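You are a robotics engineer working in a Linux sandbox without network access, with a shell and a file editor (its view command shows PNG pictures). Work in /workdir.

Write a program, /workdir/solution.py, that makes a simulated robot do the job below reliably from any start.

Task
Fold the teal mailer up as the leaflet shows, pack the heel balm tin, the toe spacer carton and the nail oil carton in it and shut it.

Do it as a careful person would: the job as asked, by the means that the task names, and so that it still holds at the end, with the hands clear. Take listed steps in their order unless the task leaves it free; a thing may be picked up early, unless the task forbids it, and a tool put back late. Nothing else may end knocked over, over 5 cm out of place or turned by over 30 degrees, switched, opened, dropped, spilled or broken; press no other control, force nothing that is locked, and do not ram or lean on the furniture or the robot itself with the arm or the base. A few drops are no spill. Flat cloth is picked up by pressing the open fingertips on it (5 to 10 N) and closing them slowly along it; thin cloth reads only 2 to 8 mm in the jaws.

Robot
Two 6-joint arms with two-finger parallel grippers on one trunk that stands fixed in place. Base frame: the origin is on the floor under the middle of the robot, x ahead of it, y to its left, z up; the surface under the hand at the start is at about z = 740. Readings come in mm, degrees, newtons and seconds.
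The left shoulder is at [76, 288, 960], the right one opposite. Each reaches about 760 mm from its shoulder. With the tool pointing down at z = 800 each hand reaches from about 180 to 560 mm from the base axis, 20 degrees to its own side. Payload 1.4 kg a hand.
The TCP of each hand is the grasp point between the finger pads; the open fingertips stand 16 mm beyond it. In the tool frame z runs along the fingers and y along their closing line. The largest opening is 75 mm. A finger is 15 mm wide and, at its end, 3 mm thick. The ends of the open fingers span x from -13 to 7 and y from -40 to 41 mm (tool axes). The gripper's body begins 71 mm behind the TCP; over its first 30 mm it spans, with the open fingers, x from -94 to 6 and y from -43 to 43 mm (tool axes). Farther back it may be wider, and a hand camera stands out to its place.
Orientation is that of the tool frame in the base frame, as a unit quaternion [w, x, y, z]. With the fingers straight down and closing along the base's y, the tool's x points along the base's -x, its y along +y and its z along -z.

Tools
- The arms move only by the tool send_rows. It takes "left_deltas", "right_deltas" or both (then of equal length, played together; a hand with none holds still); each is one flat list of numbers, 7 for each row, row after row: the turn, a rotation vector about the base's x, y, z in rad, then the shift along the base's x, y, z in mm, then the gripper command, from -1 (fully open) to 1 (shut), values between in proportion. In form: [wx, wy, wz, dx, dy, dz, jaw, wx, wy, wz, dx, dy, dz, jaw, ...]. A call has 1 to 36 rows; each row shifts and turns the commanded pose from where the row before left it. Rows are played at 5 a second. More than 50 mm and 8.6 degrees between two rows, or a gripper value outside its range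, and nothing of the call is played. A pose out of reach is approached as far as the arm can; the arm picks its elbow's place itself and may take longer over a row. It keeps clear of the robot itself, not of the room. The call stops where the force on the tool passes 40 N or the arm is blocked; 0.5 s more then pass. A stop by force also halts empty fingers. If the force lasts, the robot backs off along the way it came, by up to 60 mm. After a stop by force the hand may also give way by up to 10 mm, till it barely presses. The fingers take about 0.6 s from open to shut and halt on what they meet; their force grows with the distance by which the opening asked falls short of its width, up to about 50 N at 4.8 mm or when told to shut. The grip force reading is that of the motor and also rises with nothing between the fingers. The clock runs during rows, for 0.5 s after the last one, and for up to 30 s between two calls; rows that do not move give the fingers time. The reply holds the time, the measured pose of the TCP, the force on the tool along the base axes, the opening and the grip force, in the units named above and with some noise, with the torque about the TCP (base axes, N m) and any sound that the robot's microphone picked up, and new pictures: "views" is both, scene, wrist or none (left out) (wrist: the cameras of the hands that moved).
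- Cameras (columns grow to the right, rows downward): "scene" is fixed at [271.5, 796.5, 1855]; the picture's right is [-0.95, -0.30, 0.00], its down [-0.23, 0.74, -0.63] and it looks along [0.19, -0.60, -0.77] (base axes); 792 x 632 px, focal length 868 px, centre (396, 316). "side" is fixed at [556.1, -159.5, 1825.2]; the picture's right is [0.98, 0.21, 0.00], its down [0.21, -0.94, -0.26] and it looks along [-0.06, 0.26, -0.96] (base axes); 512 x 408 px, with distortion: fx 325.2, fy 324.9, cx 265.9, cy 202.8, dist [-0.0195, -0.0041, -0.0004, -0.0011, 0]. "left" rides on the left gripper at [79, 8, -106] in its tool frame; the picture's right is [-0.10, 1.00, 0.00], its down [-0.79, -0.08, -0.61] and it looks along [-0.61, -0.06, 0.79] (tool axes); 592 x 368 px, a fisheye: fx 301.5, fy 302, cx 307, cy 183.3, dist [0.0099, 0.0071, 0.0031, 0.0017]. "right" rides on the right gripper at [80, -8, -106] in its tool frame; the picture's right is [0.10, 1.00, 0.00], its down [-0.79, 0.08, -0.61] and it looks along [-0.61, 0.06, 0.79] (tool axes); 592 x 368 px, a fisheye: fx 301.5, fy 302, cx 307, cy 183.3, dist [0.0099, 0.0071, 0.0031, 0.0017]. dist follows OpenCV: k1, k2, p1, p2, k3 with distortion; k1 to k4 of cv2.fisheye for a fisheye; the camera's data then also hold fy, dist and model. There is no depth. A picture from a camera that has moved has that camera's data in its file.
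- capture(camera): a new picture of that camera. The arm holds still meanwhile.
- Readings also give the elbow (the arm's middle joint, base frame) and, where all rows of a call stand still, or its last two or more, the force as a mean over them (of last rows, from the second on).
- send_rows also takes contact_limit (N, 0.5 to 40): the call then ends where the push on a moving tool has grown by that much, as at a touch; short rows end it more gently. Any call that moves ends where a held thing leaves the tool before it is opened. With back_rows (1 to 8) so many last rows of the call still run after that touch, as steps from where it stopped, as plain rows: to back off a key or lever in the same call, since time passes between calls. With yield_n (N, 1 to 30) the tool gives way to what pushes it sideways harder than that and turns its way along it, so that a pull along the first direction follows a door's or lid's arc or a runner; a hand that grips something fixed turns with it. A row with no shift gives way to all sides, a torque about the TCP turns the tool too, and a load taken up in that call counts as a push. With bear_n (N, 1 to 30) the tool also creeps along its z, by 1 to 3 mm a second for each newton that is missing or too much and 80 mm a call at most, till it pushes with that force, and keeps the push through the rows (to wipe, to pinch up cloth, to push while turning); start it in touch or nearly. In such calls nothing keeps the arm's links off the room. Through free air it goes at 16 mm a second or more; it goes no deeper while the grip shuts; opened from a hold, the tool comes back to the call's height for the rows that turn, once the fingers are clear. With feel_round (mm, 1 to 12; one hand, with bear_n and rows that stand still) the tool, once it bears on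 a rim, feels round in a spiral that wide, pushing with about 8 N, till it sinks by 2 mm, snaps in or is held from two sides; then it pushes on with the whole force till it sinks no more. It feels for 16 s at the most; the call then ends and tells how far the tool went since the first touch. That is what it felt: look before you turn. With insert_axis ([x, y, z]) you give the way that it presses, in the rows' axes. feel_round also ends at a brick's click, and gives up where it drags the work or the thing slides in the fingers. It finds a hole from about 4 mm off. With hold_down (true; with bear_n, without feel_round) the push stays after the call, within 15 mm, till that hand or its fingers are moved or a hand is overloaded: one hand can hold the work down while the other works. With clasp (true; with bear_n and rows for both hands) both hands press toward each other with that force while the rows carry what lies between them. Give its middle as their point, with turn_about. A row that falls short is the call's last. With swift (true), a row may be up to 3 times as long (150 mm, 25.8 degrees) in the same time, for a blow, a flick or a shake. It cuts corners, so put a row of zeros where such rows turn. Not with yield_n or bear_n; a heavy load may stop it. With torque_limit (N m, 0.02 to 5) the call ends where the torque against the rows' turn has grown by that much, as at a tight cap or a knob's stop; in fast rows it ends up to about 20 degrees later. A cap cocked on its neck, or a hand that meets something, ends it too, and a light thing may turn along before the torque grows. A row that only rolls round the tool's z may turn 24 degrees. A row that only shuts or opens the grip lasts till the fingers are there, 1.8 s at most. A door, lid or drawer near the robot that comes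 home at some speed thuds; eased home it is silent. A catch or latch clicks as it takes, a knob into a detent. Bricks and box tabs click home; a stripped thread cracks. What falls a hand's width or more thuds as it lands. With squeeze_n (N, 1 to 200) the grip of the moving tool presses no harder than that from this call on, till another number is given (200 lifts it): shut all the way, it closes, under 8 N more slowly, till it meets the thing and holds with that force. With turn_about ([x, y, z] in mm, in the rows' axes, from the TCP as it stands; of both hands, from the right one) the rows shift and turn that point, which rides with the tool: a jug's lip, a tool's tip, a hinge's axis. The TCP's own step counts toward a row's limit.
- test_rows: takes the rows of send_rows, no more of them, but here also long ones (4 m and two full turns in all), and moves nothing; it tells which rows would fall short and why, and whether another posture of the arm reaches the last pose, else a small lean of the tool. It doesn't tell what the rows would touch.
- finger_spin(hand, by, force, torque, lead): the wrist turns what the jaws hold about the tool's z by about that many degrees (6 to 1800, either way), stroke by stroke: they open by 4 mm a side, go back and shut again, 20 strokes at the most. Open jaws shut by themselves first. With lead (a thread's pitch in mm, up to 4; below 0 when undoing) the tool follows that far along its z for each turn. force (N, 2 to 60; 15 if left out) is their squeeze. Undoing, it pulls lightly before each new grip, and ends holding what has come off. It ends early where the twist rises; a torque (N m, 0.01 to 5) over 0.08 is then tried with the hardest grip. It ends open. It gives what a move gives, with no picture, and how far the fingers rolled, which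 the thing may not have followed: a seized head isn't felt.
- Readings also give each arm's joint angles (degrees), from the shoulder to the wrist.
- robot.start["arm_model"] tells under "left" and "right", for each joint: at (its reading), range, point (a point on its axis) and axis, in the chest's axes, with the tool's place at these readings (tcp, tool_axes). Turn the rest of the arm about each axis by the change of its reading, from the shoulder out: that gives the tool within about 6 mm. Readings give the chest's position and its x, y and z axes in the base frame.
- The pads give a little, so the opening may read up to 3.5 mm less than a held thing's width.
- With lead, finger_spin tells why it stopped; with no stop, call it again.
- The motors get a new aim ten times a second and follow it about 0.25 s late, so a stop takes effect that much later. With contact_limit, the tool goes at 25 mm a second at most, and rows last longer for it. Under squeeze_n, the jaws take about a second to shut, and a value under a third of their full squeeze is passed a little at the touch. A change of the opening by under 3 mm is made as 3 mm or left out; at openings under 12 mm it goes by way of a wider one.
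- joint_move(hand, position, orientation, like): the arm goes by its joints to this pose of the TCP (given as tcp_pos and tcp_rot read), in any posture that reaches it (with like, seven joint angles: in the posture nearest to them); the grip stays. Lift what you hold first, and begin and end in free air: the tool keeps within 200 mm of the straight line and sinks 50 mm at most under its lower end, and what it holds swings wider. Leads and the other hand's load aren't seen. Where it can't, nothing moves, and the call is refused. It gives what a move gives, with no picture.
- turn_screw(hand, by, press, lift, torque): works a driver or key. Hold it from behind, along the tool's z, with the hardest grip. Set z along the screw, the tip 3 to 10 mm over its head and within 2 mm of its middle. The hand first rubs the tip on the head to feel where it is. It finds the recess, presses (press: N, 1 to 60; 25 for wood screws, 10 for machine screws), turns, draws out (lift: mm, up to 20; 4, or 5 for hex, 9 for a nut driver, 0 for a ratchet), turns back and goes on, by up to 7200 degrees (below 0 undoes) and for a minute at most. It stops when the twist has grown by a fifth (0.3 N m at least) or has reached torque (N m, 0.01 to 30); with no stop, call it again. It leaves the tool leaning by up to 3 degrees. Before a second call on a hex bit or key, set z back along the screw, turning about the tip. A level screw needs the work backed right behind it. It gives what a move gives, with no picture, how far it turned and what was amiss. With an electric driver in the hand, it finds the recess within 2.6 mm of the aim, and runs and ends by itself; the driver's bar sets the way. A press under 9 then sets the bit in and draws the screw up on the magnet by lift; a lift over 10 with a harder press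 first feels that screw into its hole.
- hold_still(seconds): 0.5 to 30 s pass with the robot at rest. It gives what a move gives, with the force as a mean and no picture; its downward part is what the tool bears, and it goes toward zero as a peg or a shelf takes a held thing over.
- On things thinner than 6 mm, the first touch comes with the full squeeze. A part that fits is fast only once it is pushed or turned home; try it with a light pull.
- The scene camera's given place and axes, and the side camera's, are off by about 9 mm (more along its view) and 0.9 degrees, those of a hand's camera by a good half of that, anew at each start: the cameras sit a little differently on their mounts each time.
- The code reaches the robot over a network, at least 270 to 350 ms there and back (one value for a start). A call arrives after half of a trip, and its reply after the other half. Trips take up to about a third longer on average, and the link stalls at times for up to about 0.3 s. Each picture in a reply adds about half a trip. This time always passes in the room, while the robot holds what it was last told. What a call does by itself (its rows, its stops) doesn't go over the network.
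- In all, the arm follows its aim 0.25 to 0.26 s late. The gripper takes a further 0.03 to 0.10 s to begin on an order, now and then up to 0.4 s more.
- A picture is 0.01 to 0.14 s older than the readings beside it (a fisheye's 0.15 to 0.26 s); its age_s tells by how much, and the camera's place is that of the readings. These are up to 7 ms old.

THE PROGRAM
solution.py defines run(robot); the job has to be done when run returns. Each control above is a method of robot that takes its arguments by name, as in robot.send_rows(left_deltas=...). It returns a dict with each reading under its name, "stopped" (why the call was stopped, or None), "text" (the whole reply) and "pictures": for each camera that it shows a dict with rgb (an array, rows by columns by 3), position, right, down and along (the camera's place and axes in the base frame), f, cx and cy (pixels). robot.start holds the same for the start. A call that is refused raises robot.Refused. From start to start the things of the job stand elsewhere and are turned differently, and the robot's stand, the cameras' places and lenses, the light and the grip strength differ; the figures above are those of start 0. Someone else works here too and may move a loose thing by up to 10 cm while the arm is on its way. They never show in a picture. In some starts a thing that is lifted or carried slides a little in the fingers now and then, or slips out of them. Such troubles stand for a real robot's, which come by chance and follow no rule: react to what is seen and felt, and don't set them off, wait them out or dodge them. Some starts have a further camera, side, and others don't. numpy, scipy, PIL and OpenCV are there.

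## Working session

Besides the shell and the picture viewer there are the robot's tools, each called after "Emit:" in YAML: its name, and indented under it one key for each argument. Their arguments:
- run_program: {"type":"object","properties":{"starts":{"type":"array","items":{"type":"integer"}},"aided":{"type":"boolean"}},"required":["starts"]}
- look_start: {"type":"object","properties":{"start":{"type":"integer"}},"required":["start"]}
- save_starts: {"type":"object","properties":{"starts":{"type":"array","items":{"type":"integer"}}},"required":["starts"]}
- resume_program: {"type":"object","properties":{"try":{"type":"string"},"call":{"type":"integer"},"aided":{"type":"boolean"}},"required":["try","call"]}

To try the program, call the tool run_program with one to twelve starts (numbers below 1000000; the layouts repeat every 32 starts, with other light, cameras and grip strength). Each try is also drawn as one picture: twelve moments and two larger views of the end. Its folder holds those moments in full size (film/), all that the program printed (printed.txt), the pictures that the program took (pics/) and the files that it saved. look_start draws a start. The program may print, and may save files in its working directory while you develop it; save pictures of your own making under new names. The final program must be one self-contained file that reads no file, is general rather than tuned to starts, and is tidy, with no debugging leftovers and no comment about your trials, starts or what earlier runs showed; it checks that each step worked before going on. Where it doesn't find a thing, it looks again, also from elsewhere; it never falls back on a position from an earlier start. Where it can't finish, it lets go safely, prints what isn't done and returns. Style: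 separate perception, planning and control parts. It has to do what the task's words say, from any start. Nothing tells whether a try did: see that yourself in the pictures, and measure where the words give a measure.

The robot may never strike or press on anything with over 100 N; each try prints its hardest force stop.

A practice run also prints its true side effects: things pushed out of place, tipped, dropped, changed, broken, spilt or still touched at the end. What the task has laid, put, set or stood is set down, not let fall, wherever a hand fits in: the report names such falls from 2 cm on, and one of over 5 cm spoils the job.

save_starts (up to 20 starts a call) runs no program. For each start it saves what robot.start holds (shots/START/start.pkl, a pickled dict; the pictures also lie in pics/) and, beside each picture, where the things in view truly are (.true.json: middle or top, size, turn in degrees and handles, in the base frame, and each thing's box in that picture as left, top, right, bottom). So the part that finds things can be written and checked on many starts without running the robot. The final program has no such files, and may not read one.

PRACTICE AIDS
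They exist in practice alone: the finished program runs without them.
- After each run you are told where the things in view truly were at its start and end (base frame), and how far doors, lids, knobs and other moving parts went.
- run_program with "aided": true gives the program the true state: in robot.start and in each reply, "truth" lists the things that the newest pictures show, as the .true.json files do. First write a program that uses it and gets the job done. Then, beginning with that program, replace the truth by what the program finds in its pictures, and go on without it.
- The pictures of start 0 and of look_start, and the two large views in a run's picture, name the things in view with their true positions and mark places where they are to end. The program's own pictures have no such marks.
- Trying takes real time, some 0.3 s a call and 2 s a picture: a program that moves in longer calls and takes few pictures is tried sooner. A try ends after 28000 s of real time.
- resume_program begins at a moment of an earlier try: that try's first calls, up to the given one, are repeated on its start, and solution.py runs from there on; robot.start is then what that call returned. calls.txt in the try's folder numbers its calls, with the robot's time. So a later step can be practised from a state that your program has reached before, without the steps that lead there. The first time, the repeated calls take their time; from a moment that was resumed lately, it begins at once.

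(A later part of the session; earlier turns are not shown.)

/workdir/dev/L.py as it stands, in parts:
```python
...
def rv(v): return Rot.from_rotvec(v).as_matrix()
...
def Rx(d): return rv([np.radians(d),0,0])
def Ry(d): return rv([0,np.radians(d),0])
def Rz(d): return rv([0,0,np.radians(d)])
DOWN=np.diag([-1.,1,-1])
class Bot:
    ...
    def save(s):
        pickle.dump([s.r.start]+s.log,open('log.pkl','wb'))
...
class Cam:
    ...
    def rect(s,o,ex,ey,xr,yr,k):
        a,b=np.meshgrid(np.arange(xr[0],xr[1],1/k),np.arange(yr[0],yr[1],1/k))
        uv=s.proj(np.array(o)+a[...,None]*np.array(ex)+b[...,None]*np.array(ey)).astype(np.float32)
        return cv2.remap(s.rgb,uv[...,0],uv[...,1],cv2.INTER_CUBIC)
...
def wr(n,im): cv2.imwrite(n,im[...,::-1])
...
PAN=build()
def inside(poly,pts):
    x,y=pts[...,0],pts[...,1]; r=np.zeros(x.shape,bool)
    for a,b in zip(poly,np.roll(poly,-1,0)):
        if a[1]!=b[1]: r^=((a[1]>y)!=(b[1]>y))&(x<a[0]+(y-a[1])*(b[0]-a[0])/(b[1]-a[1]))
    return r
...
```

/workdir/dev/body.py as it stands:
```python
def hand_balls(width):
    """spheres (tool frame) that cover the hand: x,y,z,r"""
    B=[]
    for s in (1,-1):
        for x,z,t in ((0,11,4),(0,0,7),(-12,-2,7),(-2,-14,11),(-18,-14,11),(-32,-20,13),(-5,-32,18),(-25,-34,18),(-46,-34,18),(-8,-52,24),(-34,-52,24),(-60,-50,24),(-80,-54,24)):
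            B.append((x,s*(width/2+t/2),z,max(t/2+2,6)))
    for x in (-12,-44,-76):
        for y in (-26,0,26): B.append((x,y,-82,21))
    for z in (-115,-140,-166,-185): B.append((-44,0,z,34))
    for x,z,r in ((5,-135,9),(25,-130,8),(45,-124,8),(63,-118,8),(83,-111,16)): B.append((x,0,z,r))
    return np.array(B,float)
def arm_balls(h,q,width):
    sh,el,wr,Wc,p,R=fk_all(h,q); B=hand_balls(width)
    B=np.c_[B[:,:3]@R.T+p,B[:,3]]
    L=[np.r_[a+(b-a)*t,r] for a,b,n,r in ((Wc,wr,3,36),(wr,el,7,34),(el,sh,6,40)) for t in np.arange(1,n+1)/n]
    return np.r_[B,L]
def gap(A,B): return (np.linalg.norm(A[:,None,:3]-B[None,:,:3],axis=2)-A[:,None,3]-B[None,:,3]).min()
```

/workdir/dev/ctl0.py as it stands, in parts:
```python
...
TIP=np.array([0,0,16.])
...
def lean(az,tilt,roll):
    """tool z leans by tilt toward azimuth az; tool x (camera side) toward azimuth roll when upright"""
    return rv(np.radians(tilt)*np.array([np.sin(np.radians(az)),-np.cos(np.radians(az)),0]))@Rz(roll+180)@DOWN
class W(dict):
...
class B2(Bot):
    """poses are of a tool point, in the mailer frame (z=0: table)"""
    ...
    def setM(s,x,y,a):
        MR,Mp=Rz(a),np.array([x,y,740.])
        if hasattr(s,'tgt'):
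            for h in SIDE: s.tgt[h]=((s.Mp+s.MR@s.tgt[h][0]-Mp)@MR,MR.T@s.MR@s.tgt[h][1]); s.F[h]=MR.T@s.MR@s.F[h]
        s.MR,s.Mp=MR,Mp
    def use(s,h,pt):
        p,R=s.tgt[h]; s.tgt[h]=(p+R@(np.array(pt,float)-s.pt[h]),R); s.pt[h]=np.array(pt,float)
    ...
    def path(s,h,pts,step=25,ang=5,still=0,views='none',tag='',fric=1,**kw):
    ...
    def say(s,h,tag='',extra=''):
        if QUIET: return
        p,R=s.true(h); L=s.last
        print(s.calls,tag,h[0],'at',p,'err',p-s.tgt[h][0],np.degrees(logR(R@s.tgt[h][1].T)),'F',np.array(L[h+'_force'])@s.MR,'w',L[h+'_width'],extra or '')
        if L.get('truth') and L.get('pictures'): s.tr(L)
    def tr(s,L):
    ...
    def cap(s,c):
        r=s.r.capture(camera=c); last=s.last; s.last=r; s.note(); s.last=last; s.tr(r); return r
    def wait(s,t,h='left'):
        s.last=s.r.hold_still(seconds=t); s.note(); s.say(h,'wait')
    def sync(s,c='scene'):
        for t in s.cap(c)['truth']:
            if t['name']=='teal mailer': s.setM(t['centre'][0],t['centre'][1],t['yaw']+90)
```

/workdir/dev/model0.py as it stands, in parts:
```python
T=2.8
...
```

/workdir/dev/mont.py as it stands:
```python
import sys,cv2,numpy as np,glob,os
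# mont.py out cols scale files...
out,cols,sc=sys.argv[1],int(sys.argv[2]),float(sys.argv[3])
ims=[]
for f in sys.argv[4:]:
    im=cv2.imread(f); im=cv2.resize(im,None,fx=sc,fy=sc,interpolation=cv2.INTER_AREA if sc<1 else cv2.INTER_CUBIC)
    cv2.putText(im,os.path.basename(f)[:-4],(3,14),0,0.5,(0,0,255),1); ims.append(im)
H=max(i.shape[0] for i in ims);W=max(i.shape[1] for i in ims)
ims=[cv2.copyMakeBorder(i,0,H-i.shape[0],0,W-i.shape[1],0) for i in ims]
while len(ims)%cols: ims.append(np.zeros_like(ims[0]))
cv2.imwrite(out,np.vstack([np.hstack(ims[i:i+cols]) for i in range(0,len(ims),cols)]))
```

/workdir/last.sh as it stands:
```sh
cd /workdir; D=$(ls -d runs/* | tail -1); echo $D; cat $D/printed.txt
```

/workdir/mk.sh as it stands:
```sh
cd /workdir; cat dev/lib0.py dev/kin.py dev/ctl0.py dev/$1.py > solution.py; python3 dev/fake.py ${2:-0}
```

Emit:
run_program:
  starts: [0]
  aided: true

```text
start 0: the program ran to its end; ended at 28 s after 12 calls; force stops 0; side effects: parcel is still touched; parcel left inner is still touched; picture: runs/011_start0/film.png
truly, at the start (base frame, mm): teal mailer middle [357.0, 34.0, 741.0], turned -76.0 degrees; heel balm tin middle [579.0, -226.0, 756.0], turned 132.0 degrees; teal mailer inside top [360.0, 35.0, 743.0], turned -76.0 degrees; toe spacer carton middle [524.0, -285.0, 756.0], turned 137.0 degrees; nail oil carton middle [473.0, -340.0, 757.0], turned 142.0 degrees; teal mailer front wall middle [266.0, 12.0, 741.0], turned to 0.0 degrees (shut 90.0, open 0.0); teal mailer left outer wall middle [325.0, 165.0, 741.0], turned to 0.0 degrees (shut 90.0, open 0.0); teal mailer left front ear middle [237.0, 136.0, 741.0], turned to -0.0 degrees (shut 90.0, open 0.0); teal mailer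 back wall middle [447.0, 56.0, 741.0], turned to -0.0 degrees (shut 90.0, open 0.0); teal mailer left wall top middle [316.0, 199.0, 741.0], turned to 0.0 degrees (shut 90.0, open 0.0); teal mailer left back ear middle [415.0, 180.0, 741.0], turned to 0.0 degrees (shut 90.0, open 0.0); teal mailer left inner wall middle [308.0, 232.0, 741.0], turned to 0.0 degrees (shut 90.0, open 0.0); teal mailer right outer wall middle [389.0, -97.0, 741.0], turned to 0.0 degrees (shut 90.0, open 0.0); teal mailer right front ear middle [298.0, -111.0, 741.0], turned to -0.0 degrees (shut 90.0, open 0.0); teal mailer right inner wall middle [405.0, -164.0, 741.0], turned to 0.0 degrees (shut 90.0, open 0.0); teal mailer right back ear middle [476.0, -68.0, 741.0], turned to 0.0 degrees (shut 90.0, open 0.0)
truly, at the end (base frame, mm): teal mailer middle [357.0, 34.0, 741.0], turned -76.0 degrees; heel balm tin middle [579.0, -226.0, 756.0], turned 132.0 degrees; teal mailer inside top [360.0, 35.0, 743.0], turned -76.0 degrees; toe spacer carton middle [524.0, -285.0, 756.0], turned 137.0 degrees; nail oil carton middle [473.0, -340.0, 757.0], turned 142.0 degrees; teal mailer left inner wall middle [309.0, 229.0, 766.0], turned to 8.5 degrees (shut 90.0, open 0.0); teal mailer left wall top middle [316.0, 198.0, 751.0], turned to 9.1 degrees (shut 90.0, open 0.0); teal mailer left outer wall middle [325.0, 165.0, 746.0], turned to 8.0 degrees (shut 90.0, open 0.0); teal mailer front wall middle [266.0, 12.0, 742.0], turned to 0.0 degrees (shut 90.0, open 0.0); teal mailer back wall middle [447.0, 56.0, 742.0], turned to 0.0 degrees (shut 90.0, open 0.0); teal mailer right outer wall middle [389.0, -97.0, 742.0], turned to 0.0 degrees (shut 90.0, open 0.0); teal mailer left back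 ear middle [415.0, 180.0, 742.0], turned to 0.0 degrees (shut 90.0, open 0.0); teal mailer left front ear middle [237.0, 136.0, 742.0], turned to 0.0 degrees (shut 90.0, open 0.0); teal mailer right front ear middle [298.0, -111.0, 742.0], turned to 0.0 degrees (shut 90.0, open 0.0); teal mailer right back ear middle [476.0, -68.0, 742.0], turned to 0.0 degrees (shut 90.0, open 0.0); teal mailer right wall top middle [397.0, -131.0, 742.0], turned to -0.0 degrees (shut 90.0, open 0.0)
truly, parts that move: teal mailer front wall turns from 90 (shut) to 0 (open) degrees: 0 at the start, 0 to 0 on the way, 0 at the end; teal mailer left outer wall turns from 90 (shut) to 0 (open) degrees: 0 at the start, 0 to 8 on the way, 8 at the end; teal mailer left front ear turns from 90 (shut) to 0 (open) degrees: -0 at the start, -0 to -0 on the way, 0 at the end; teal mailer back wall turns from 90 (shut) to 0 (open) degrees: -0 at the start, -0 to -0 on the way, 0 at the end; teal mailer left wall top turns from 90 (shut) to 0 (open) degrees: 0 at the start, 0 to 9.1 on the way, 9.1 at the end; teal mailer left back ear turns from 90 (shut) to 0 (open) degrees: 0 at the start, 0 to 0 on the way, 0 at the end; teal mailer left inner wall turns from 90 (shut) to 0 (open) degrees: 0 at the start, 0 to 8.5 on the way, 8.5 at the end; teal mailer right outer wall turns from 90 (shut) to 0 (open) degrees: 0 at the start, 0 to 0 on the way, 0 at the end
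1  l at [ -0.5 246.6  78.5] err [-0.5  1.6 -1.5] [0.1 0.  0.3] F [ 0.4 -1.4  2. ] w 75.0 
2  r at [ 0.5 -8.5 31.8] err [0.5 1.5 1.8] [-0.4 -0.4 -0.1] F [-3.3 -1.4  0.4] w 0.0 
3  r at [ -2.8 -11.4  -1. ] err [-2.8 -1.4 -4. ] [-1.   0.7 -0.1] F [-1.  -1.1 17.8] w 0.0 
12.591970205307007
4  l at [ -1.6 242.5   3.1] err [-1.6 -0.5 -0.9] [ 0.3  0.4 -0.1] F [-0.4  0.7  1.3] w 75.0 
5  l at [ -2.7 243.   -1.2] err [-2.7  0.  -1.2] [ 0.3  0.6 -0.1] F [0.8 0.3 2.8] w 75.0 
23.719733476638794
6  l at [ -1.9 231.   -0.9] err [-1.9 -3.7 -0.9] [-0.6  0.7 -0.1] F [-1.5  3.7  0.3] w 75.0 
       M [357.0, 34.0, 741.0] 14.0 0
30.844974040985107
7  l at [  0.8 218.9  34. ] err [  0.8 -10.6   0.6] [-2.2  0.1  0.1] F [ 1.9  0.1 -1.6] w 75.0 
       M [357.0, 34.0, 741.0] 14.0 0
8  l at [ -0.  242.3  44.2] err [-0.  -0.7 -0.8] [-0.6  0.2 -0.2] F [ 3.7 -1.9 -1.2] w 75.0 
       M [357.0, 34.0, 741.0] 14.0 0
9  l at [ -1.9 243.4   2.7] err [-1.9  0.4 -1.3] [-0.3  0.5 -0.1] F [-1.4 -1.3  1.2] w 75.0 
10  l at [ -1.1 242.9  -1.3] err [-1.1 -0.1 -1.3] [-0.4  0.4 -0.1] F [0.7 0.  3.5] w 75.0 
51.472448110580444
11  l at [ -1.  230.2  -0.3] err [-1.  -4.5 -0.3] [-0.7  0.6 -0.1] F [-1.9  5.8 -0.1] w 75.0 
       M [357.0, 34.0, 741.0] 14.0 0
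58.206056118011475
12  l at [ -0.2 224.1  35.3] err [-0.2 -5.5  2. ] [-0.9  0.4 -0.2] F [-1.7  5.8 -0.2] w 75.0 
       M [357.0, 34.0, 741.0] 14.0 0, left inner wall=8, left wall top=9, left outer wall=8
```

```bash
cd /workdir; sh last.sh | cut -c1-220
```

```text
runs/011_start0
1  l at [ -0.5 246.6  78.5] err [-0.5  1.6 -1.5] [0.1 0.  0.3] F [ 0.4 -1.4  2. ] w 75.0 
2  r at [ 0.5 -8.5 31.8] err [0.5 1.5 1.8] [-0.4 -0.4 -0.1] F [-3.3 -1.4  0.4] w 0.0 
3  r at [ -2.8 -11.4  -1. ] err [-2.8 -1.4 -4. ] [-1.   0.7 -0.1] F [-1.  -1.1 17.8] w 0.0 
12.591970205307007
4  l at [ -1.6 242.5   3.1] err [-1.6 -0.5 -0.9] [ 0.3  0.4 -0.1] F [-0.4  0.7  1.3] w 75.0 
5  l at [ -2.7 243.   -1.2] err [-2.7  0.  -1.2] [ 0.3  0.6 -0.1] F [0.8 0.3 2.8] w 75.0 
23.719733476638794
6  l at [ -1.9 231.   -0.9] err [-1.9 -3.7 -0.9] [-0.6  0.7 -0.1] F [-1.5  3.7  0.3] w 75.0 
       M [357.0, 34.0, 741.0] 14.0 0
30.844974040985107
7  l at [  0.8 218.9  34. ] err [  0.8 -10.6   0.6] [-2.2  0.1  0.1] F [ 1.9  0.1 -1.6] w 75.0 
       M [357.0, 34.0, 741.0] 14.0 0
8  l at [ -0.  242.3  44.2] err [-0.  -0.7 -0.8] [-0.6  0.2 -0.2] F [ 3.7 -1.9 -1.2] w 75.0 
       M [357.0, 34.0, 741.0] 14.0 0
9  l at [ -1.9 243.4   2.7] err [-1.9  0.4 -1.3] [-0.3  0.5 -0.1] F [-1.4 -1.3  1.2] w 75.0 
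10  l at [ -1.1 242.9  -1.3] err [-1.1 -0.1 -1.3] [-0.4  0.4 -0.1] F [0.7 0.  3.5] w 75.0 
51.472448110580444
11  l at [ -1.  230.2  -0.3] err [-1.  -4.5 -0.3] [-0.7  0.6 -0.1] F [-1.9  5.8 -0.1] w 75.0 
       M [357.0, 34.0, 741.0] 14.0 0
58.206056118011475
12  l at [ -0.2 224.1  35.3] err [-0.2 -5.5  2. ] [-0.9  0.4 -0.2] F [-1.7  5.8 -0.2] w 75.0 
       M [357.0, 34.0, 741.0] 14.0 0, left inner wall=8, left wall top=9, left outer wall=8
```

```bash
cd /workdir && cat > dev/e7.py <<'EOF'
def run(robot):
    b=B2(robot,state=('011_start0',12))
    V='wrist'
    b.path('left',W([0,216,55],lean(-90,20,180),F=[0,-5,0],step=5),views=V)
    b.path('left',W([0,195,55],lean(-90,25,180),F=[0,-4,0],step=5),views=V)
    b.path('left',W([0,170,50],F=[0,-3,0],step=5),views=V)
    b.path('left',W([0,215,20],F=[0,0,0],step=8),views=V)
    b.path('left',[W([0,190,15],step=8),W([0,135,40],lean(-90,15,180),step=8,F=[0,-3,0])],views=V)
    b.path('left',W([0,103,45],lean(-90,5,180),step=8),views=V)
    b.path('left',W([0,160,40],step=8,F=[0,0,0]),views=V)
    b.wait(5); b.cap('left')
    b.save()
EOF
sh mk.sh e7 011_start0:12
```

```text
       
dry run: calls 9 time 21
```

Emit:
resume_program:
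  try: "011_start0"
  call: 12
  aided: true

```text
start 0: the program ran to its end; ended at 52 s after 9 calls; force stops 0; side effects: parcel is still touched; picture: runs/012_start0/film.png
truly, at the start (base frame, mm): teal mailer middle [357.0, 34.0, 741.0], turned -76.0 degrees; heel balm tin middle [579.0, -226.0, 756.0], turned 132.0 degrees; teal mailer inside top [360.0, 35.0, 743.0], turned -76.0 degrees; toe spacer carton middle [524.0, -285.0, 756.0], turned 137.0 degrees; nail oil carton middle [473.0, -340.0, 757.0], turned 142.0 degrees; teal mailer front wall middle [266.0, 12.0, 741.0], turned to 0.0 degrees (shut 90.0, open 0.0); teal mailer left outer wall middle [325.0, 165.0, 741.0], turned to 0.0 degrees (shut 90.0, open 0.0); teal mailer left front ear middle [237.0, 136.0, 741.0], turned to -0.0 degrees (shut 90.0, open 0.0); teal mailer back wall middle [447.0, 56.0, 741.0], turned to -0.0 degrees (shut 90.0, open 0.0); teal mailer left wall top middle [316.0, 199.0, 741.0], turned to 0.0 degrees (shut 90.0, open 0.0); teal mailer left back ear middle [415.0, 180.0, 741.0], turned to 0.0 degrees (shut 90.0, open 0.0); teal mailer left inner wall middle [308.0, 232.0, 741.0], turned to 0.0 degrees (shut 90.0, open 0.0); teal mailer right outer wall middle [389.0, -97.0, 741.0], turned to 0.0 degrees (shut 90.0, open 0.0); teal mailer right front ear middle [298.0, -111.0, 741.0], turned to -0.0 degrees (shut 90.0, open 0.0); teal mailer right inner wall middle [405.0, -164.0, 741.0], turned to 0.0 degrees (shut 90.0, open 0.0); teal mailer right back ear middle [476.0, -68.0, 741.0], turned to 0.0 degrees (shut 90.0, open 0.0)
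truly, at the end (base frame, mm): teal mailer middle [357.0, 34.0, 741.0], turned -76.0 degrees; heel balm tin middle [579.0, -226.0, 756.0], turned 132.0 degrees; teal mailer inside top [360.0, 35.0, 743.0], turned -76.0 degrees; toe spacer carton middle [524.0, -285.0, 756.0], turned 137.0 degrees; nail oil carton middle [473.0, -340.0, 757.0], turned 142.0 degrees; teal mailer left outer wall middle [324.0, 165.0, 743.0], turned to 2.4 degrees (shut 90.0, open 0.0); teal mailer left inner wall middle [314.0, 210.0, 779.0], turned to 3.2 degrees (shut 90.0, open 0.0); teal mailer left wall top middle [317.0, 197.0, 747.0], turned to 62.5 degrees (shut 90.0, open 0.0); teal mailer front wall middle [266.0, 12.0, 741.0], turned to 0.0 degrees (shut 90.0, open 0.0); teal mailer back wall middle [447.0, 56.0, 742.0], turned to 0.0 degrees (shut 90.0, open 0.0); teal mailer left front ear middle [237.0, 136.0, 741.0], turned to 0.0 degrees (shut 90.0, open 0.0); teal mailer left back ear middle [415.0, 180.0, 742.0], turned to 0.0 degrees (shut 90.0, open 0.0); teal mailer right outer wall middle [389.0, -97.0, 741.0], turned to 0.0 degrees (shut 90.0, open 0.0); teal mailer right front ear middle [298.0, -111.0, 742.0], turned to 0.0 degrees (shut 90.0, open 0.0); teal mailer right back ear middle [476.0, -68.0, 742.0], turned to 0.0 degrees (shut 90.0, open 0.0); teal mailer right wall top middle [397.0, -131.0, 741.0], turned to -0.0 degrees (shut 90.0, open 0.0)
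truly, parts that move: teal mailer front wall turns from 90 (shut) to 0 (open) degrees: 0 at the start, 0 to 0 on the way, 0 at the end; teal mailer left outer wall turns from 90 (shut) to 0 (open) degrees: 0 at the start, 0 to 13.7 on the way, 2.4 at the end; teal mailer left front ear turns from 90 (shut) to 0 (open) degrees: -0 at the start, -0 to -0 on the way, 0 at the end; teal mailer back wall turns from 90 (shut) to 0 (open) degrees: -0 at the start, -0 to -0 on the way, 0 at the end; teal mailer left wall top turns from 90 (shut) to 0 (open) degrees: 0 at the start, 0 to 113.1 on the way, 62.5 at the end; teal mailer left back ear turns from 90 (shut) to 0 (open) degrees: 0 at the start, 0 to 0 on the way, 0 at the end; teal mailer left inner wall turns from 90 (shut) to 0 (open) degrees: 0 at the start, 0 to 15.8 on the way, 3.2 at the end; teal mailer right outer wall turns from 90 (shut) to 0 (open) degrees: 0 at the start, 0 to 0 on the way, 0 at the end
13  l at [ -0.4 213.3  56.8] err [-0.4 -2.7  1.8] [-0.7  0.3 -0.1] F [ 2.3  2.2 -0.4] w 75.0 
       M [357.0, 34.0, 741.0] 14.0 0, left inner wall=14, left wall top=14, left outer wall=14
14  l at [ -0.8 192.8  59. ] err [-0.8 -2.2  4. ] [-0.1  0.5  0.1] F [0.3 4.3 5.1] w 75.0 
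       M [357.0, 34.0, 741.0] 14.0 0, left inner wall=16, left wall top=50
15  l at [  0.1 151.1  64.2] err [  0.1 -18.9  14.2] [-4.6  1.1 -0.1] F [-2.3  1.9  6.5] w 74.8 
       M [357.0, 34.0, 741.0] 14.0 0, left inner wall=16, left wall top=88
16  l at [ -1.7 214.9  19.1] err [-1.7 -0.1 -0.9] [-0.5  0.5 -0.3] F [-0.3  0.3  0.9] w 75.0 
       M [357.0, 34.0, 741.0] 14.0 0, left inner wall=4, left wall top=44
17  l at [ -1.2 138.8  39.4] err [-1.2  3.8 -0.6] [ 1.1  0.1 -0.2] F [-3.9  6.   0.5] w 75.0 
       M [357.0, 34.0, 741.0] 14.0 0, left inner wall=11, left outer wall=12, left wall top=113
18  l at [ 2.3 86.9 46.7] err [  2.3 -16.1   1.7] [-3.3 -0.6  0.1] F [0.9 0.4 0.1] w 75.0 
       M [357.0, 34.0, 741.0] 14.0 0, left outer wall=2, left wall top=63, left inner wall=3
19  l at [ -0.3 158.6  39. ] err [-0.3 -1.4 -1. ] [-0.5  0.1  0.3] F [ 3.  -3.1 -1.4] w 75.0 
       M [357.0, 34.0, 741.0] 14.0 0, left outer wall=2, left inner wall=3, left wall top=62
20 wait l at [ -0.3 158.5  38.9] err [-0.3 -1.5 -1.1] [-0.5  0.1  0.3] F [ 1.9 -2.1 -1.7] w 75.0 
       M [357.0, 34.0, 741.0] 14.0 0, left outer wall=2, left inner wall=3, left wall top=62
```

```bash
cd /workdir; D=$(ls -d runs/* | tail -1); python3 dev/mont.py v/a.png 3 0.8 $(ls $D/pics/*_left.png | tail -9)
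```

```text
(no output)
```

View /workdir/v/a.png

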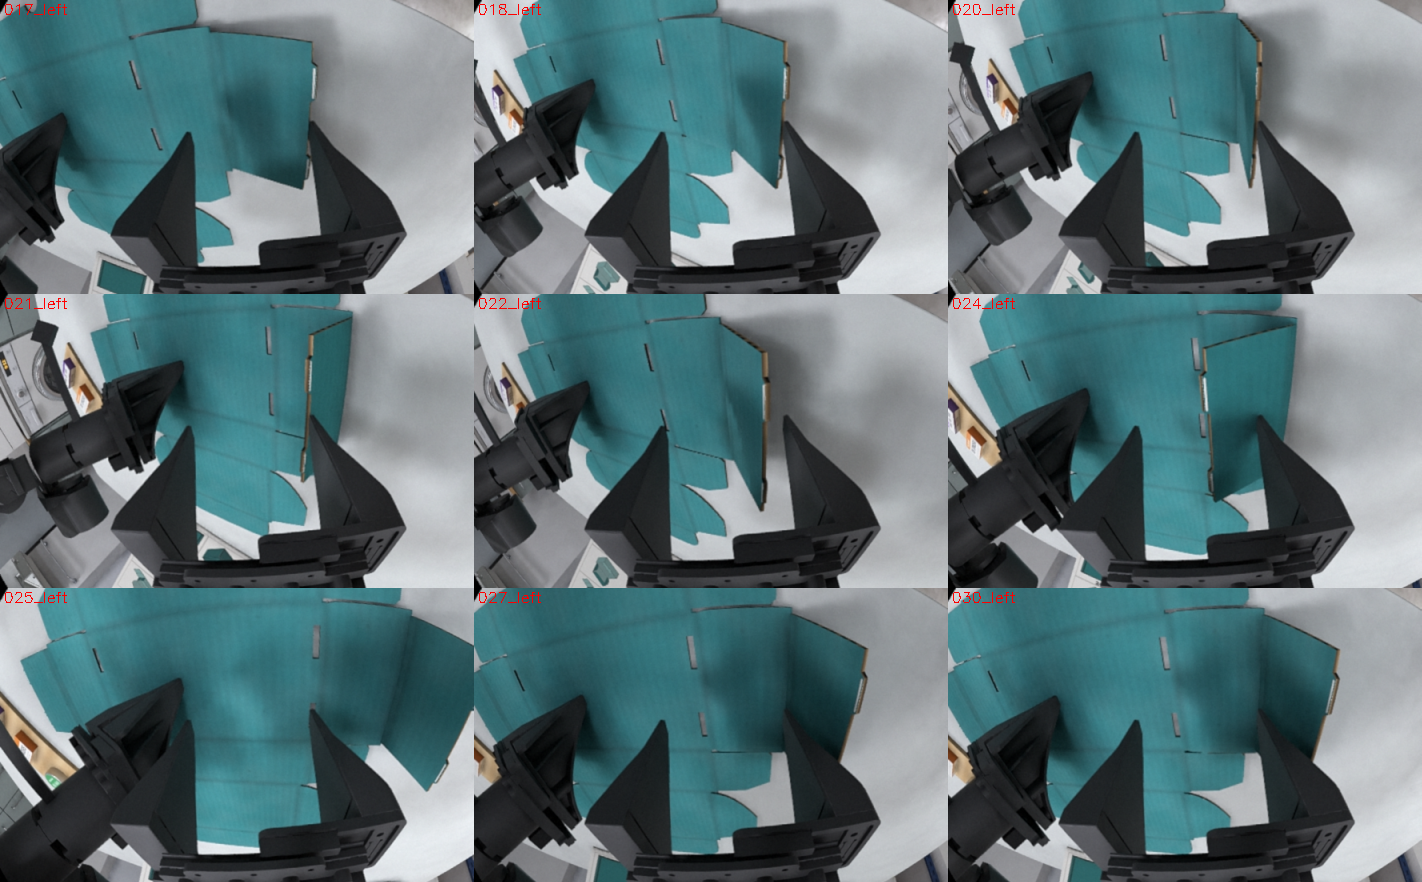

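```bash
cd /workdir && cat dev/lib0.py dev/kin.py dev/cam.py dev/model0.py dev/body.py > dev/L.py && cat > /tmp/top.py <<'EOF'
exec(open('/workdir/dev/L.py').read())
import glob
ims=[]
for s in range(32):
    d=pickle.load(open(f'/workdir/shots/{s}/start.pkl','rb'))
    c=Cam(d['pictures']['side']); k=0.25
    # picture: right = -y, down = -x
    im=c.rect([0,0,740],[0,-1,0],[-1,0,0],(-800,600),(-1050,0),k).copy()
    P=lambda x,y:(int((-y+800)*k),int((-x+1050)*k))
    for y in (300,-300): cv2.circle(im,P(60,y),int(600*k),(255,0,0),1); cv2.circle(im,P(60,y),3,(255,0,0),-1)
    for x in (200,300): cv2.line(im,P(x,800),P(x,700),(255,255,0),1)
    cv2.putText(im,str(s),(3,16),0,0.6,(255,0,0),2); ims.append(im)
for j in range(2):
    wr(f'/workdir/v/top{j}.png',np.vstack([np.hstack(ims[j*16+i:j*16+i+4]) for i in range(0,16,4)]))
EOF
python3 /tmp/top.py
```

```text
(no output)
```

View /workdir/v/top0.png

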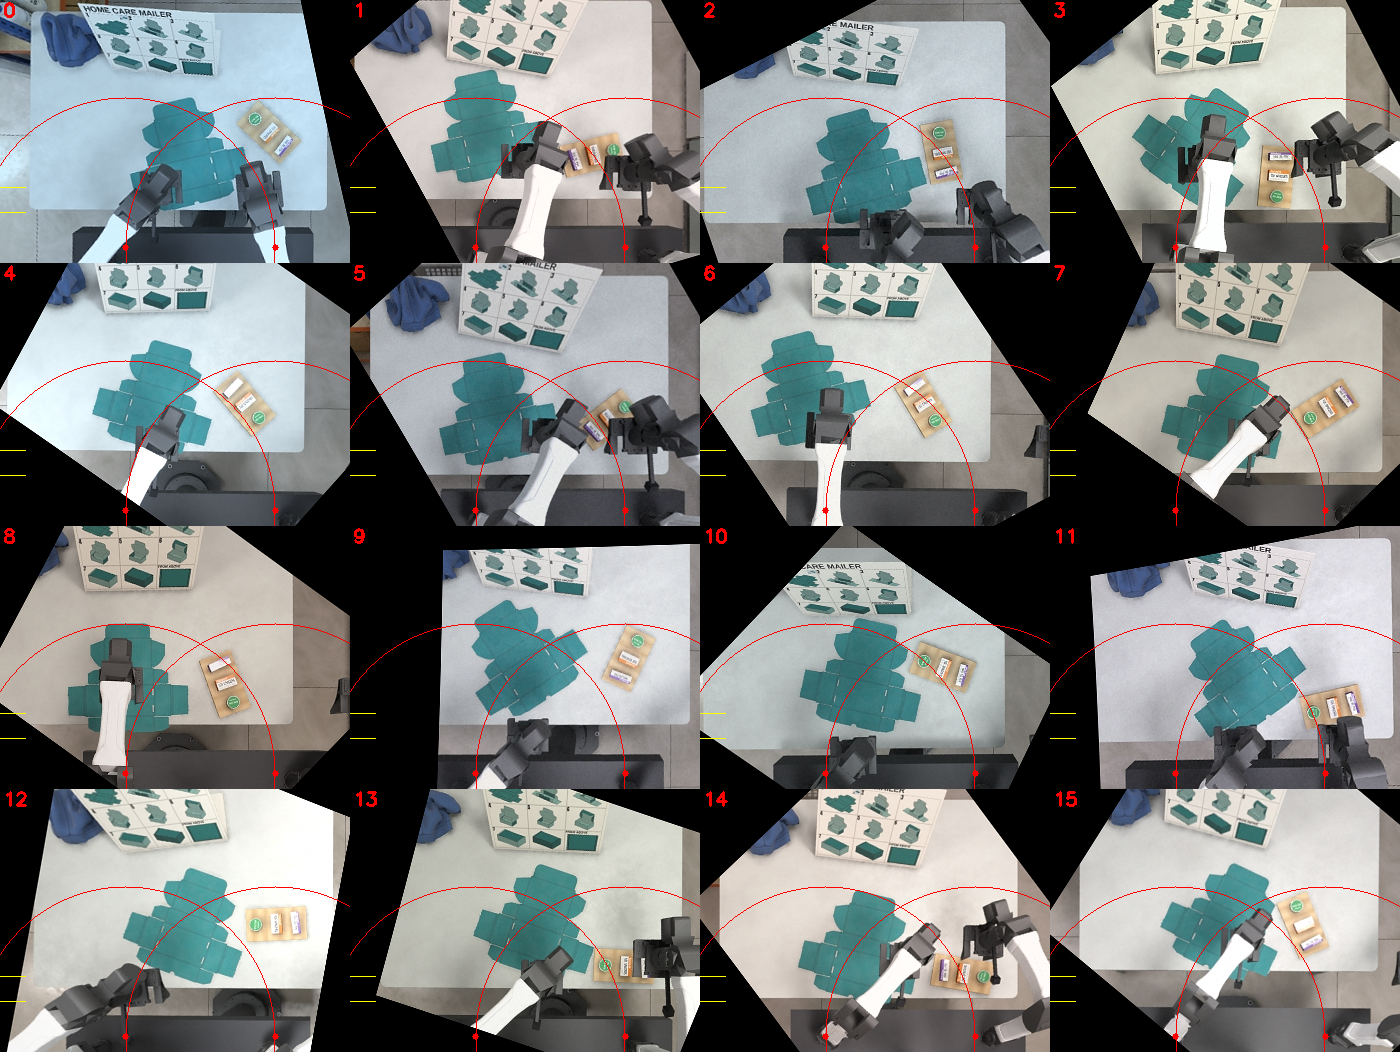

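View /workdir/v/top1.png

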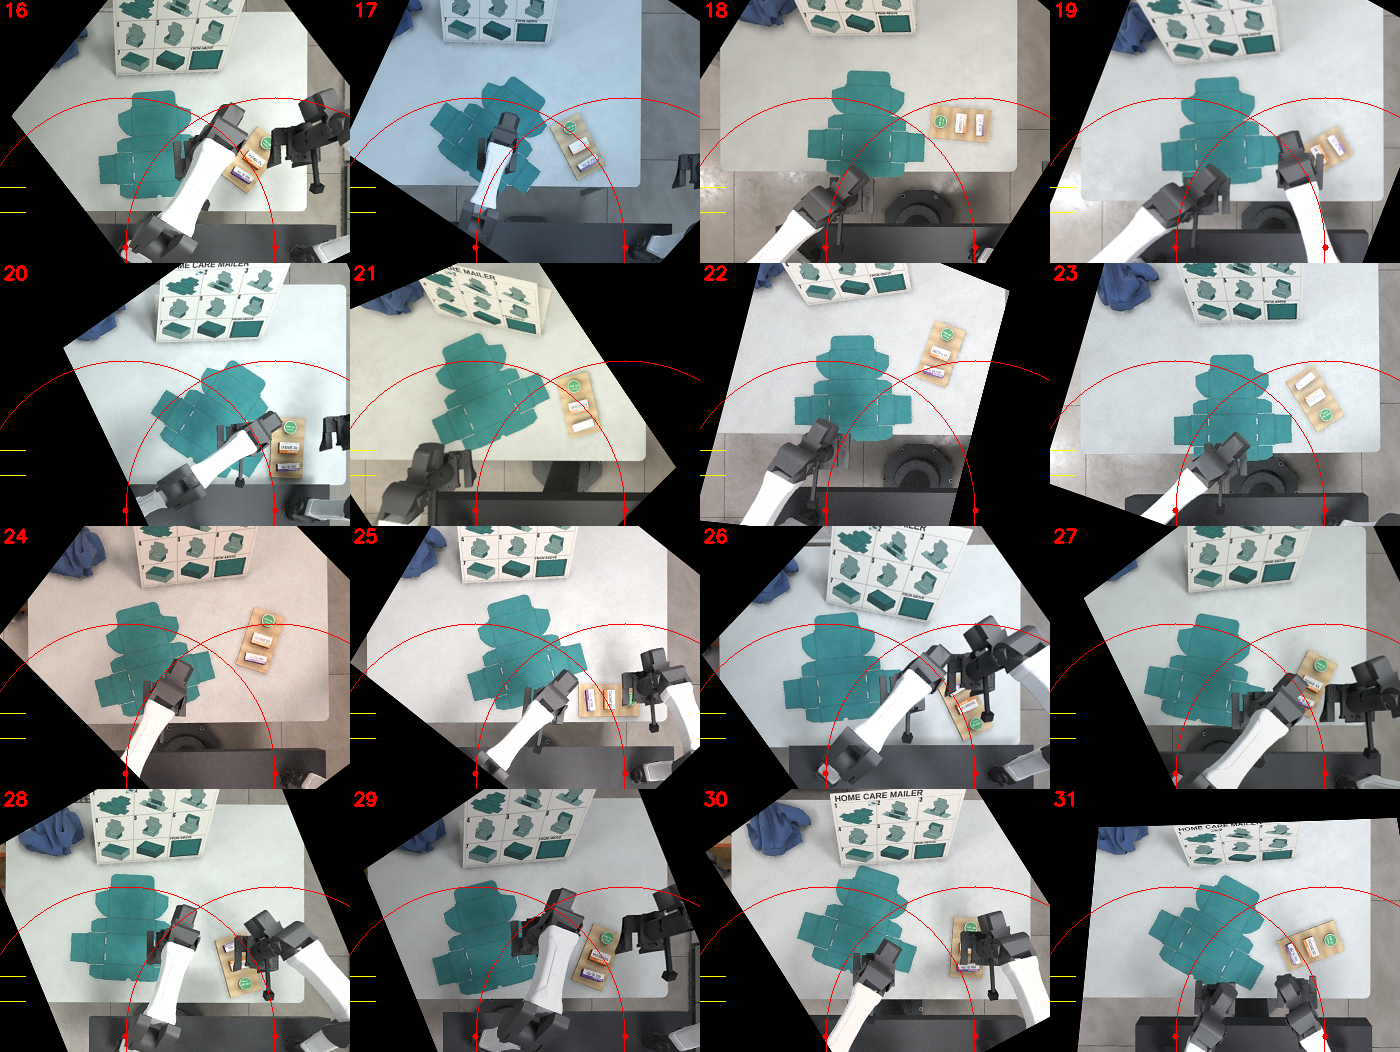

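```bash
cd /workdir && cat > dev/viz.py <<'EOF'
def poses(ang):
    """panel -> (R,p) in the mailer frame (z=0: table)"""
    P={'base':(np.eye(3),np.array([0,0,T/2]))}
    for n,d in PAN.items():
        if d['parent']:
            R,p=P[d['parent']]; Q=rv(d['ax']*np.radians(ang.get(n,0.))); P[n]=(R@Q,p+R@(d['pt']-Q@d['pt']))
    return P
def box_pts(x,y,z): return [(a,b,c) for a in x for b in y for c in z]
def hand_parts(w):
    parts=[]
    lv=((16,-6,3),(0,-20,7),(-20,-48,14),(-30,-62,18),(-45,-94,24),(-62,-94,24))
    for s in (1,-1):
        for (z0,x0,t0),(z1,x1,t1) in zip(lv,lv[1:]):
            parts.append(box_pts((x0,7),(s*w/2,s*(w/2+t0)),(z0,))+box_pts((x1,7),(s*w/2,s*(w/2+t1)),(z1,)))
    parts.append(box_pts((-94,6),(-43,43),(-62,-85)))
    parts.append([(-44+33*np.cos(a),33*np.sin(a),z) for a in np.arange(8)*np.pi/4 for z in (-85,-200)])
    parts.append(box_pts((-15,),(-6,6),(-128,-140))+box_pts((75,),(-6,6),(-108,-120)))
    parts.append(box_pts((70,95),(-18,18),(-98,-124)))
    return [np.array(p,float) for p in parts]
def hand_cloud(w):
    o=[]
    for i,P in enumerate(hand_parts(w)):
        for a in range(len(P)):
            for b in range(a):
                n=max(2,int(np.linalg.norm(P[a]-P[b])/7)); o.append(P[a]+(P[b]-P[a])*np.linspace(0,1,n)[:,None])
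    o=np.vstack(o); return np.unique((o/2).round()*2,axis=0)
def poly_dist(poly,X):
    a=poly[:,:2]; d=np.roll(a,-1,0)-a; r=X[:,None,:2]-a
    t=np.clip((r*d).sum(2)/(d*d).sum(1),0,1); e=np.linalg.norm(r-t[...,None]*d,axis=2).min(1)
    return np.hypot(np.where(inside(poly,X),0,e),X[:,2])-T/2
def clearance(X,ang):
    return {n:poly_dist(PAN[n]['poly'],(X-p)@R).min() for n,(R,p) in poses(ang).items()}
def draw(ang,hands,az,el,size=(330,300),k=.75,ctr=(0,0,70),label=''):
    """hands: list of (tcp,R,width) in the mailer frame; looks toward azimuth az from elevation el"""
    f=Rz(az)@Ry(el)@[1,0,0]; r=Rz(az)@[0,-1,0]; d=np.cross(f,r); im=np.full((size[1],size[0],3),255,np.uint8)
    pr=lambda X:np.round((np.c_[(X-ctr)@r,(X-ctr)@d]*k+np.array(size)/2)*8).astype(np.int32)
    it=[]
    for n,(R,p) in poses(ang).items():
        X=PAN[n]['poly']@R.T+p; it.append(((X@f).mean()+(1000 if X[:,2].max()<3 else 0),pr(X),(90,200,190)))
    for (p,R,w),col in zip(hands,((230,90,90),(110,110,240))):
        for P in hand_parts(w):
            X=P@R.T+p; it.append(((X@f).mean(),cv2.convexHull(pr(X))[:,0],col))
    for _,poly,col in sorted(it,key=lambda t:-t[0]):
        ov=im.copy(); cv2.fillPoly(ov,[poly],col,cv2.LINE_AA,3); im=cv2.addWeighted(im,.4,ov,.6,0); cv2.polylines(im,[poly],True,(40,40,40),1,cv2.LINE_AA,3)
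    cv2.putText(im,label,(2,12),0,.42,(0,0,0),1); return im
EOF
cat >> dev/ctl0.py <<'EOF'
def pad(az,alpha,beta,cam):
    """pad faces azimuth az and up by alpha; camera on the left (cam=1) or right (-1) of that way; fingers lean by beta away from the camera"""
    return Rz(az)@Ry(-alpha)@Rx(-cam*beta)@Rz(180+90*cam)@DOWN
def padpt(w,cam,x=7.): return np.array([x,-cam*w/2,16.])
def jw(w): return 1-w/37.5
EOF
cat dev/lib0.py dev/kin.py dev/cam.py dev/model0.py dev/body.py dev/viz.py dev/ctl0.py > dev/L.py
cat > /tmp/d1.py <<'EOF'
exec(open('/workdir/dev/L.py').read())
print(pad(0,10,30,1).round(2), pad(0,10,30,1)@padpt(60,1))
def H(p,R,w,pt): return (np.array(p)-R@pt,R,w)
ims=[]
hold=H([-35,-40,2.8],pad(0,50,0,-1),0,TIP)
for th,al,r in ((0,5,0),(30,12,0),(60,25,0),(95,20,20),(138,15,25)):
    ang=dict(back=th,lid=min(th,11)); R,p=poses(ang)['lid']
    c=R@[229-r,113,-1.4]+p
    l=H(c,pad(195,al,35,-1),60,padpt(60,-1))
    for nm,h in (('L',l),('R',hold)):
        X=hand_cloud(h[2])@h[1].T+h[0]; C=clearance(X,ang); print(th,nm,'z',X[:,2].min().round(),{k:round(v) for k,v in C.items() if v<20})
    ims.append(np.vstack([draw(ang,[l,hold],az,el,(280,260),.55,(60,0,90),str(th)) for az,el in ((90,0),(0,90),(0,10))]))
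wr('/workdir/v/a.png',np.hstack(ims))
EOF
python3 /tmp/d1.py
```

```text
[[ 0.1  1.   0.1]
 [ 0.9 -0.  -0.5]
 [-0.5  0.2 -0.8]] [-26.5  -1.9 -22.3]
0 L z -1.0 {'lid': 6, 'tuck': 18, 'wingL': 1}
0 R z -0.0 {'base': 0, 'front': 7}
30 L z 99.0 {'lid': 10, 'tuck': 16, 'wingL': 0}
30 R z -0.0 {'base': 0, 'front': 7}
60 L z 153.0 {'lid': 11, 'tuck': 14, 'wingL': 0}
60 R z -0.0 {'base': 0, 'front': 7}
95 L z 145.0 {'lid': 13, 'tuck': 1, 'wingL': -1}
95 R z -0.0 {'base': 0, 'front': 7}
138 L z 85.0 {'lid': 14, 'tuck': 1, 'wingL': -1}
138 R z -0.0 {'base': 0, 'front': 7, 'lid': 0, 'tuck': 2}
```

View /workdir/v/a.png

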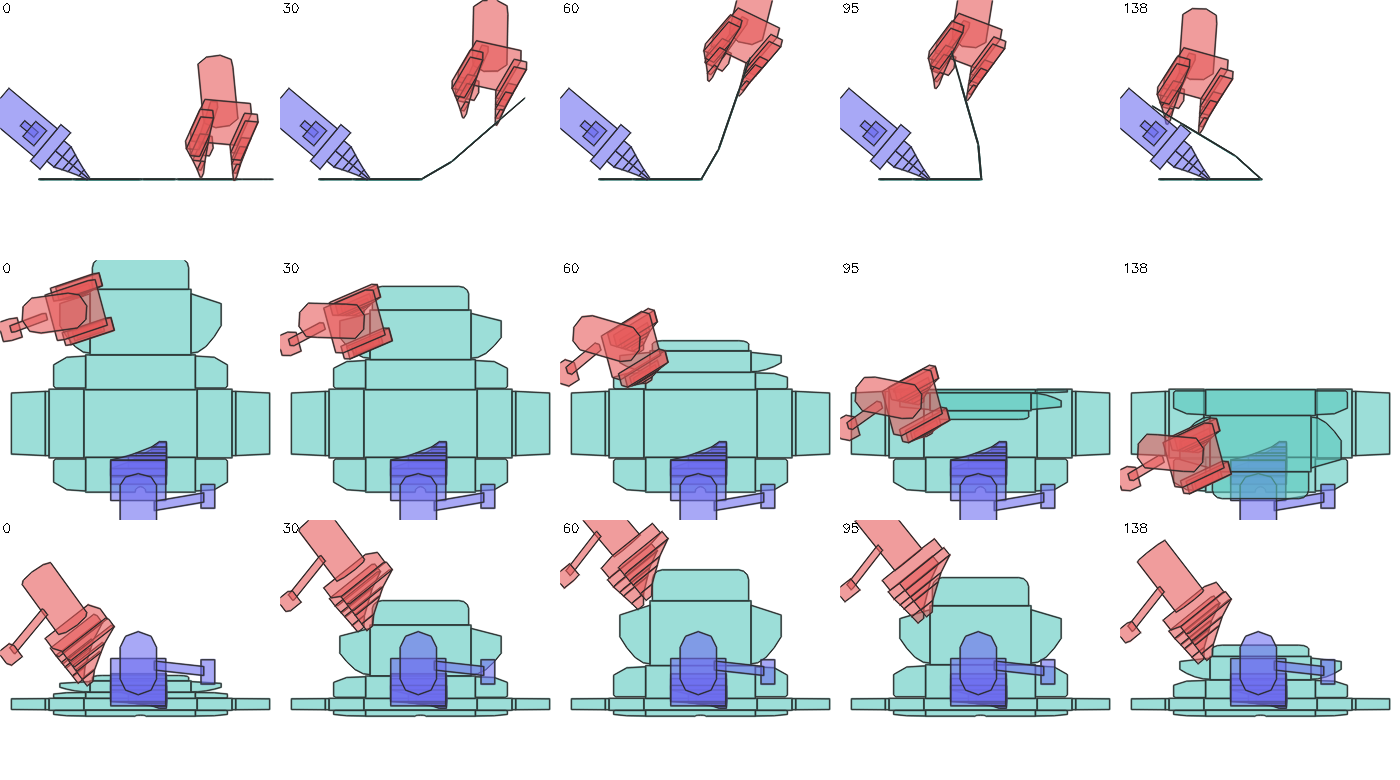

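```bash
cd /workdir && cat > mk.sh <<'EOF'
cd /workdir; cat dev/lib0.py dev/kin.py dev/cam.py dev/model0.py dev/viz.py dev/ctl0.py dev/$1.py > solution.py; python3 dev/fake.py ${2:-0}
EOF
cat > dev/e8.py <<'EOF'
def drag(b,h,pt,R,w,goal,F=12):
    """press two fingertips at pt and carry the blank to goal (x,y,angle)"""
    b.use(h,TIP); pt=np.array([*pt,2.8])
    b.path(h,[W(pt+[0,0,40],R,j=jw(w)),W(pt+[0,0,6],step=10),W(pt,step=3),W(F=[0,0,-F])],still=1)
    GR,Gp=Rz(goal[2]),np.array([*goal[:2],740.])
    b.path(h,W((Gp+GR@pt-b.Mp)@b.MR,b.MR.T@GR@R,step=12),ang=3,still=1)
    b.path(h,[W(F=[0,0,0]),W(b.tgt[h][0]+[0,0,60])])
    b.setM(*goal); b.sync(h)
def run(robot):
    b=B2(robot)
    drag(b,'left',(54,135),lean(0,0,180),50,(370,115,45))
    w=60; R=pad(195,6,35,-1); b.use('left',padpt(w,-1))
    b.path('left',W([238,115,40],R,j=jw(w)))
    b.use('right',TIP); RR=pad(0,50,0,-1)
    b.path('right',[W([-70,-20,90],pad(0,40,0,-1),j=1),W([-45,-20,25],RR),W([-40,-20,3],step=6),W(F=[0,0,-18])],still=1)
    b.path('left',[W([238,115,8],step=10),W([238,115,0],step=2),W(F=[0,0,-1])])
    b.path('left',[W([229,113,0],F=[-3,0,-1],n=4),W(F=[-6,0,0],n=3)],views='wrist')
    def arc(L):
        o=[]
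        for th,al,r,N in L:
            R,p=poses(dict(back=th,lid=min(th*.7,11)))['lid']; c=R@[229-r,113,-1.4]+p
            d=c-[61.5,113,0]; d/=np.linalg.norm(d)
            o.append(W(c,pad(195,al,35,-1),F=-N*d,step=10))
        return o
    b.path('left',arc([(1,6,0,6),(2,6,0,6),(4,6,0,6),(8,8,0,5.5),(14,10,0,5),(20,12,0,4.5)]),views='wrist')
    b.path('left',arc([(30,16,0,4),(40,20,0,4),(50,25,0,4)]),views='wrist')
    b.path('left',arc([(60,25,8,3),(70,25,18,2),(80,22,25,0),(90,20,25,0)]),views='both')
    b.path('left',arc([(100,18,25,0),(110,15,25,0),(120,15,25,0),(132,15,25,0)]),views='both')
    b.path('left',arc([(120,15,25,0),(105,15,25,0),(90,15,25,0),(70,15,25,0)])+[W([150,170,190])],views='both')
    b.save()
EOF
sh mk.sh e8
```

```text
       
!! call 13: gap 113 plate -0 margin 19.6 left 11 [ 30. -22. 155.  13.  78.   7.]
dry run: calls 14 time 46
```

```bash
cd /workdir && sed -i 's/(370,115,45)/(410,115,40)/' dev/e8.py && sh mk.sh e8
```

```text
       
dry run: calls 14 time 46
```

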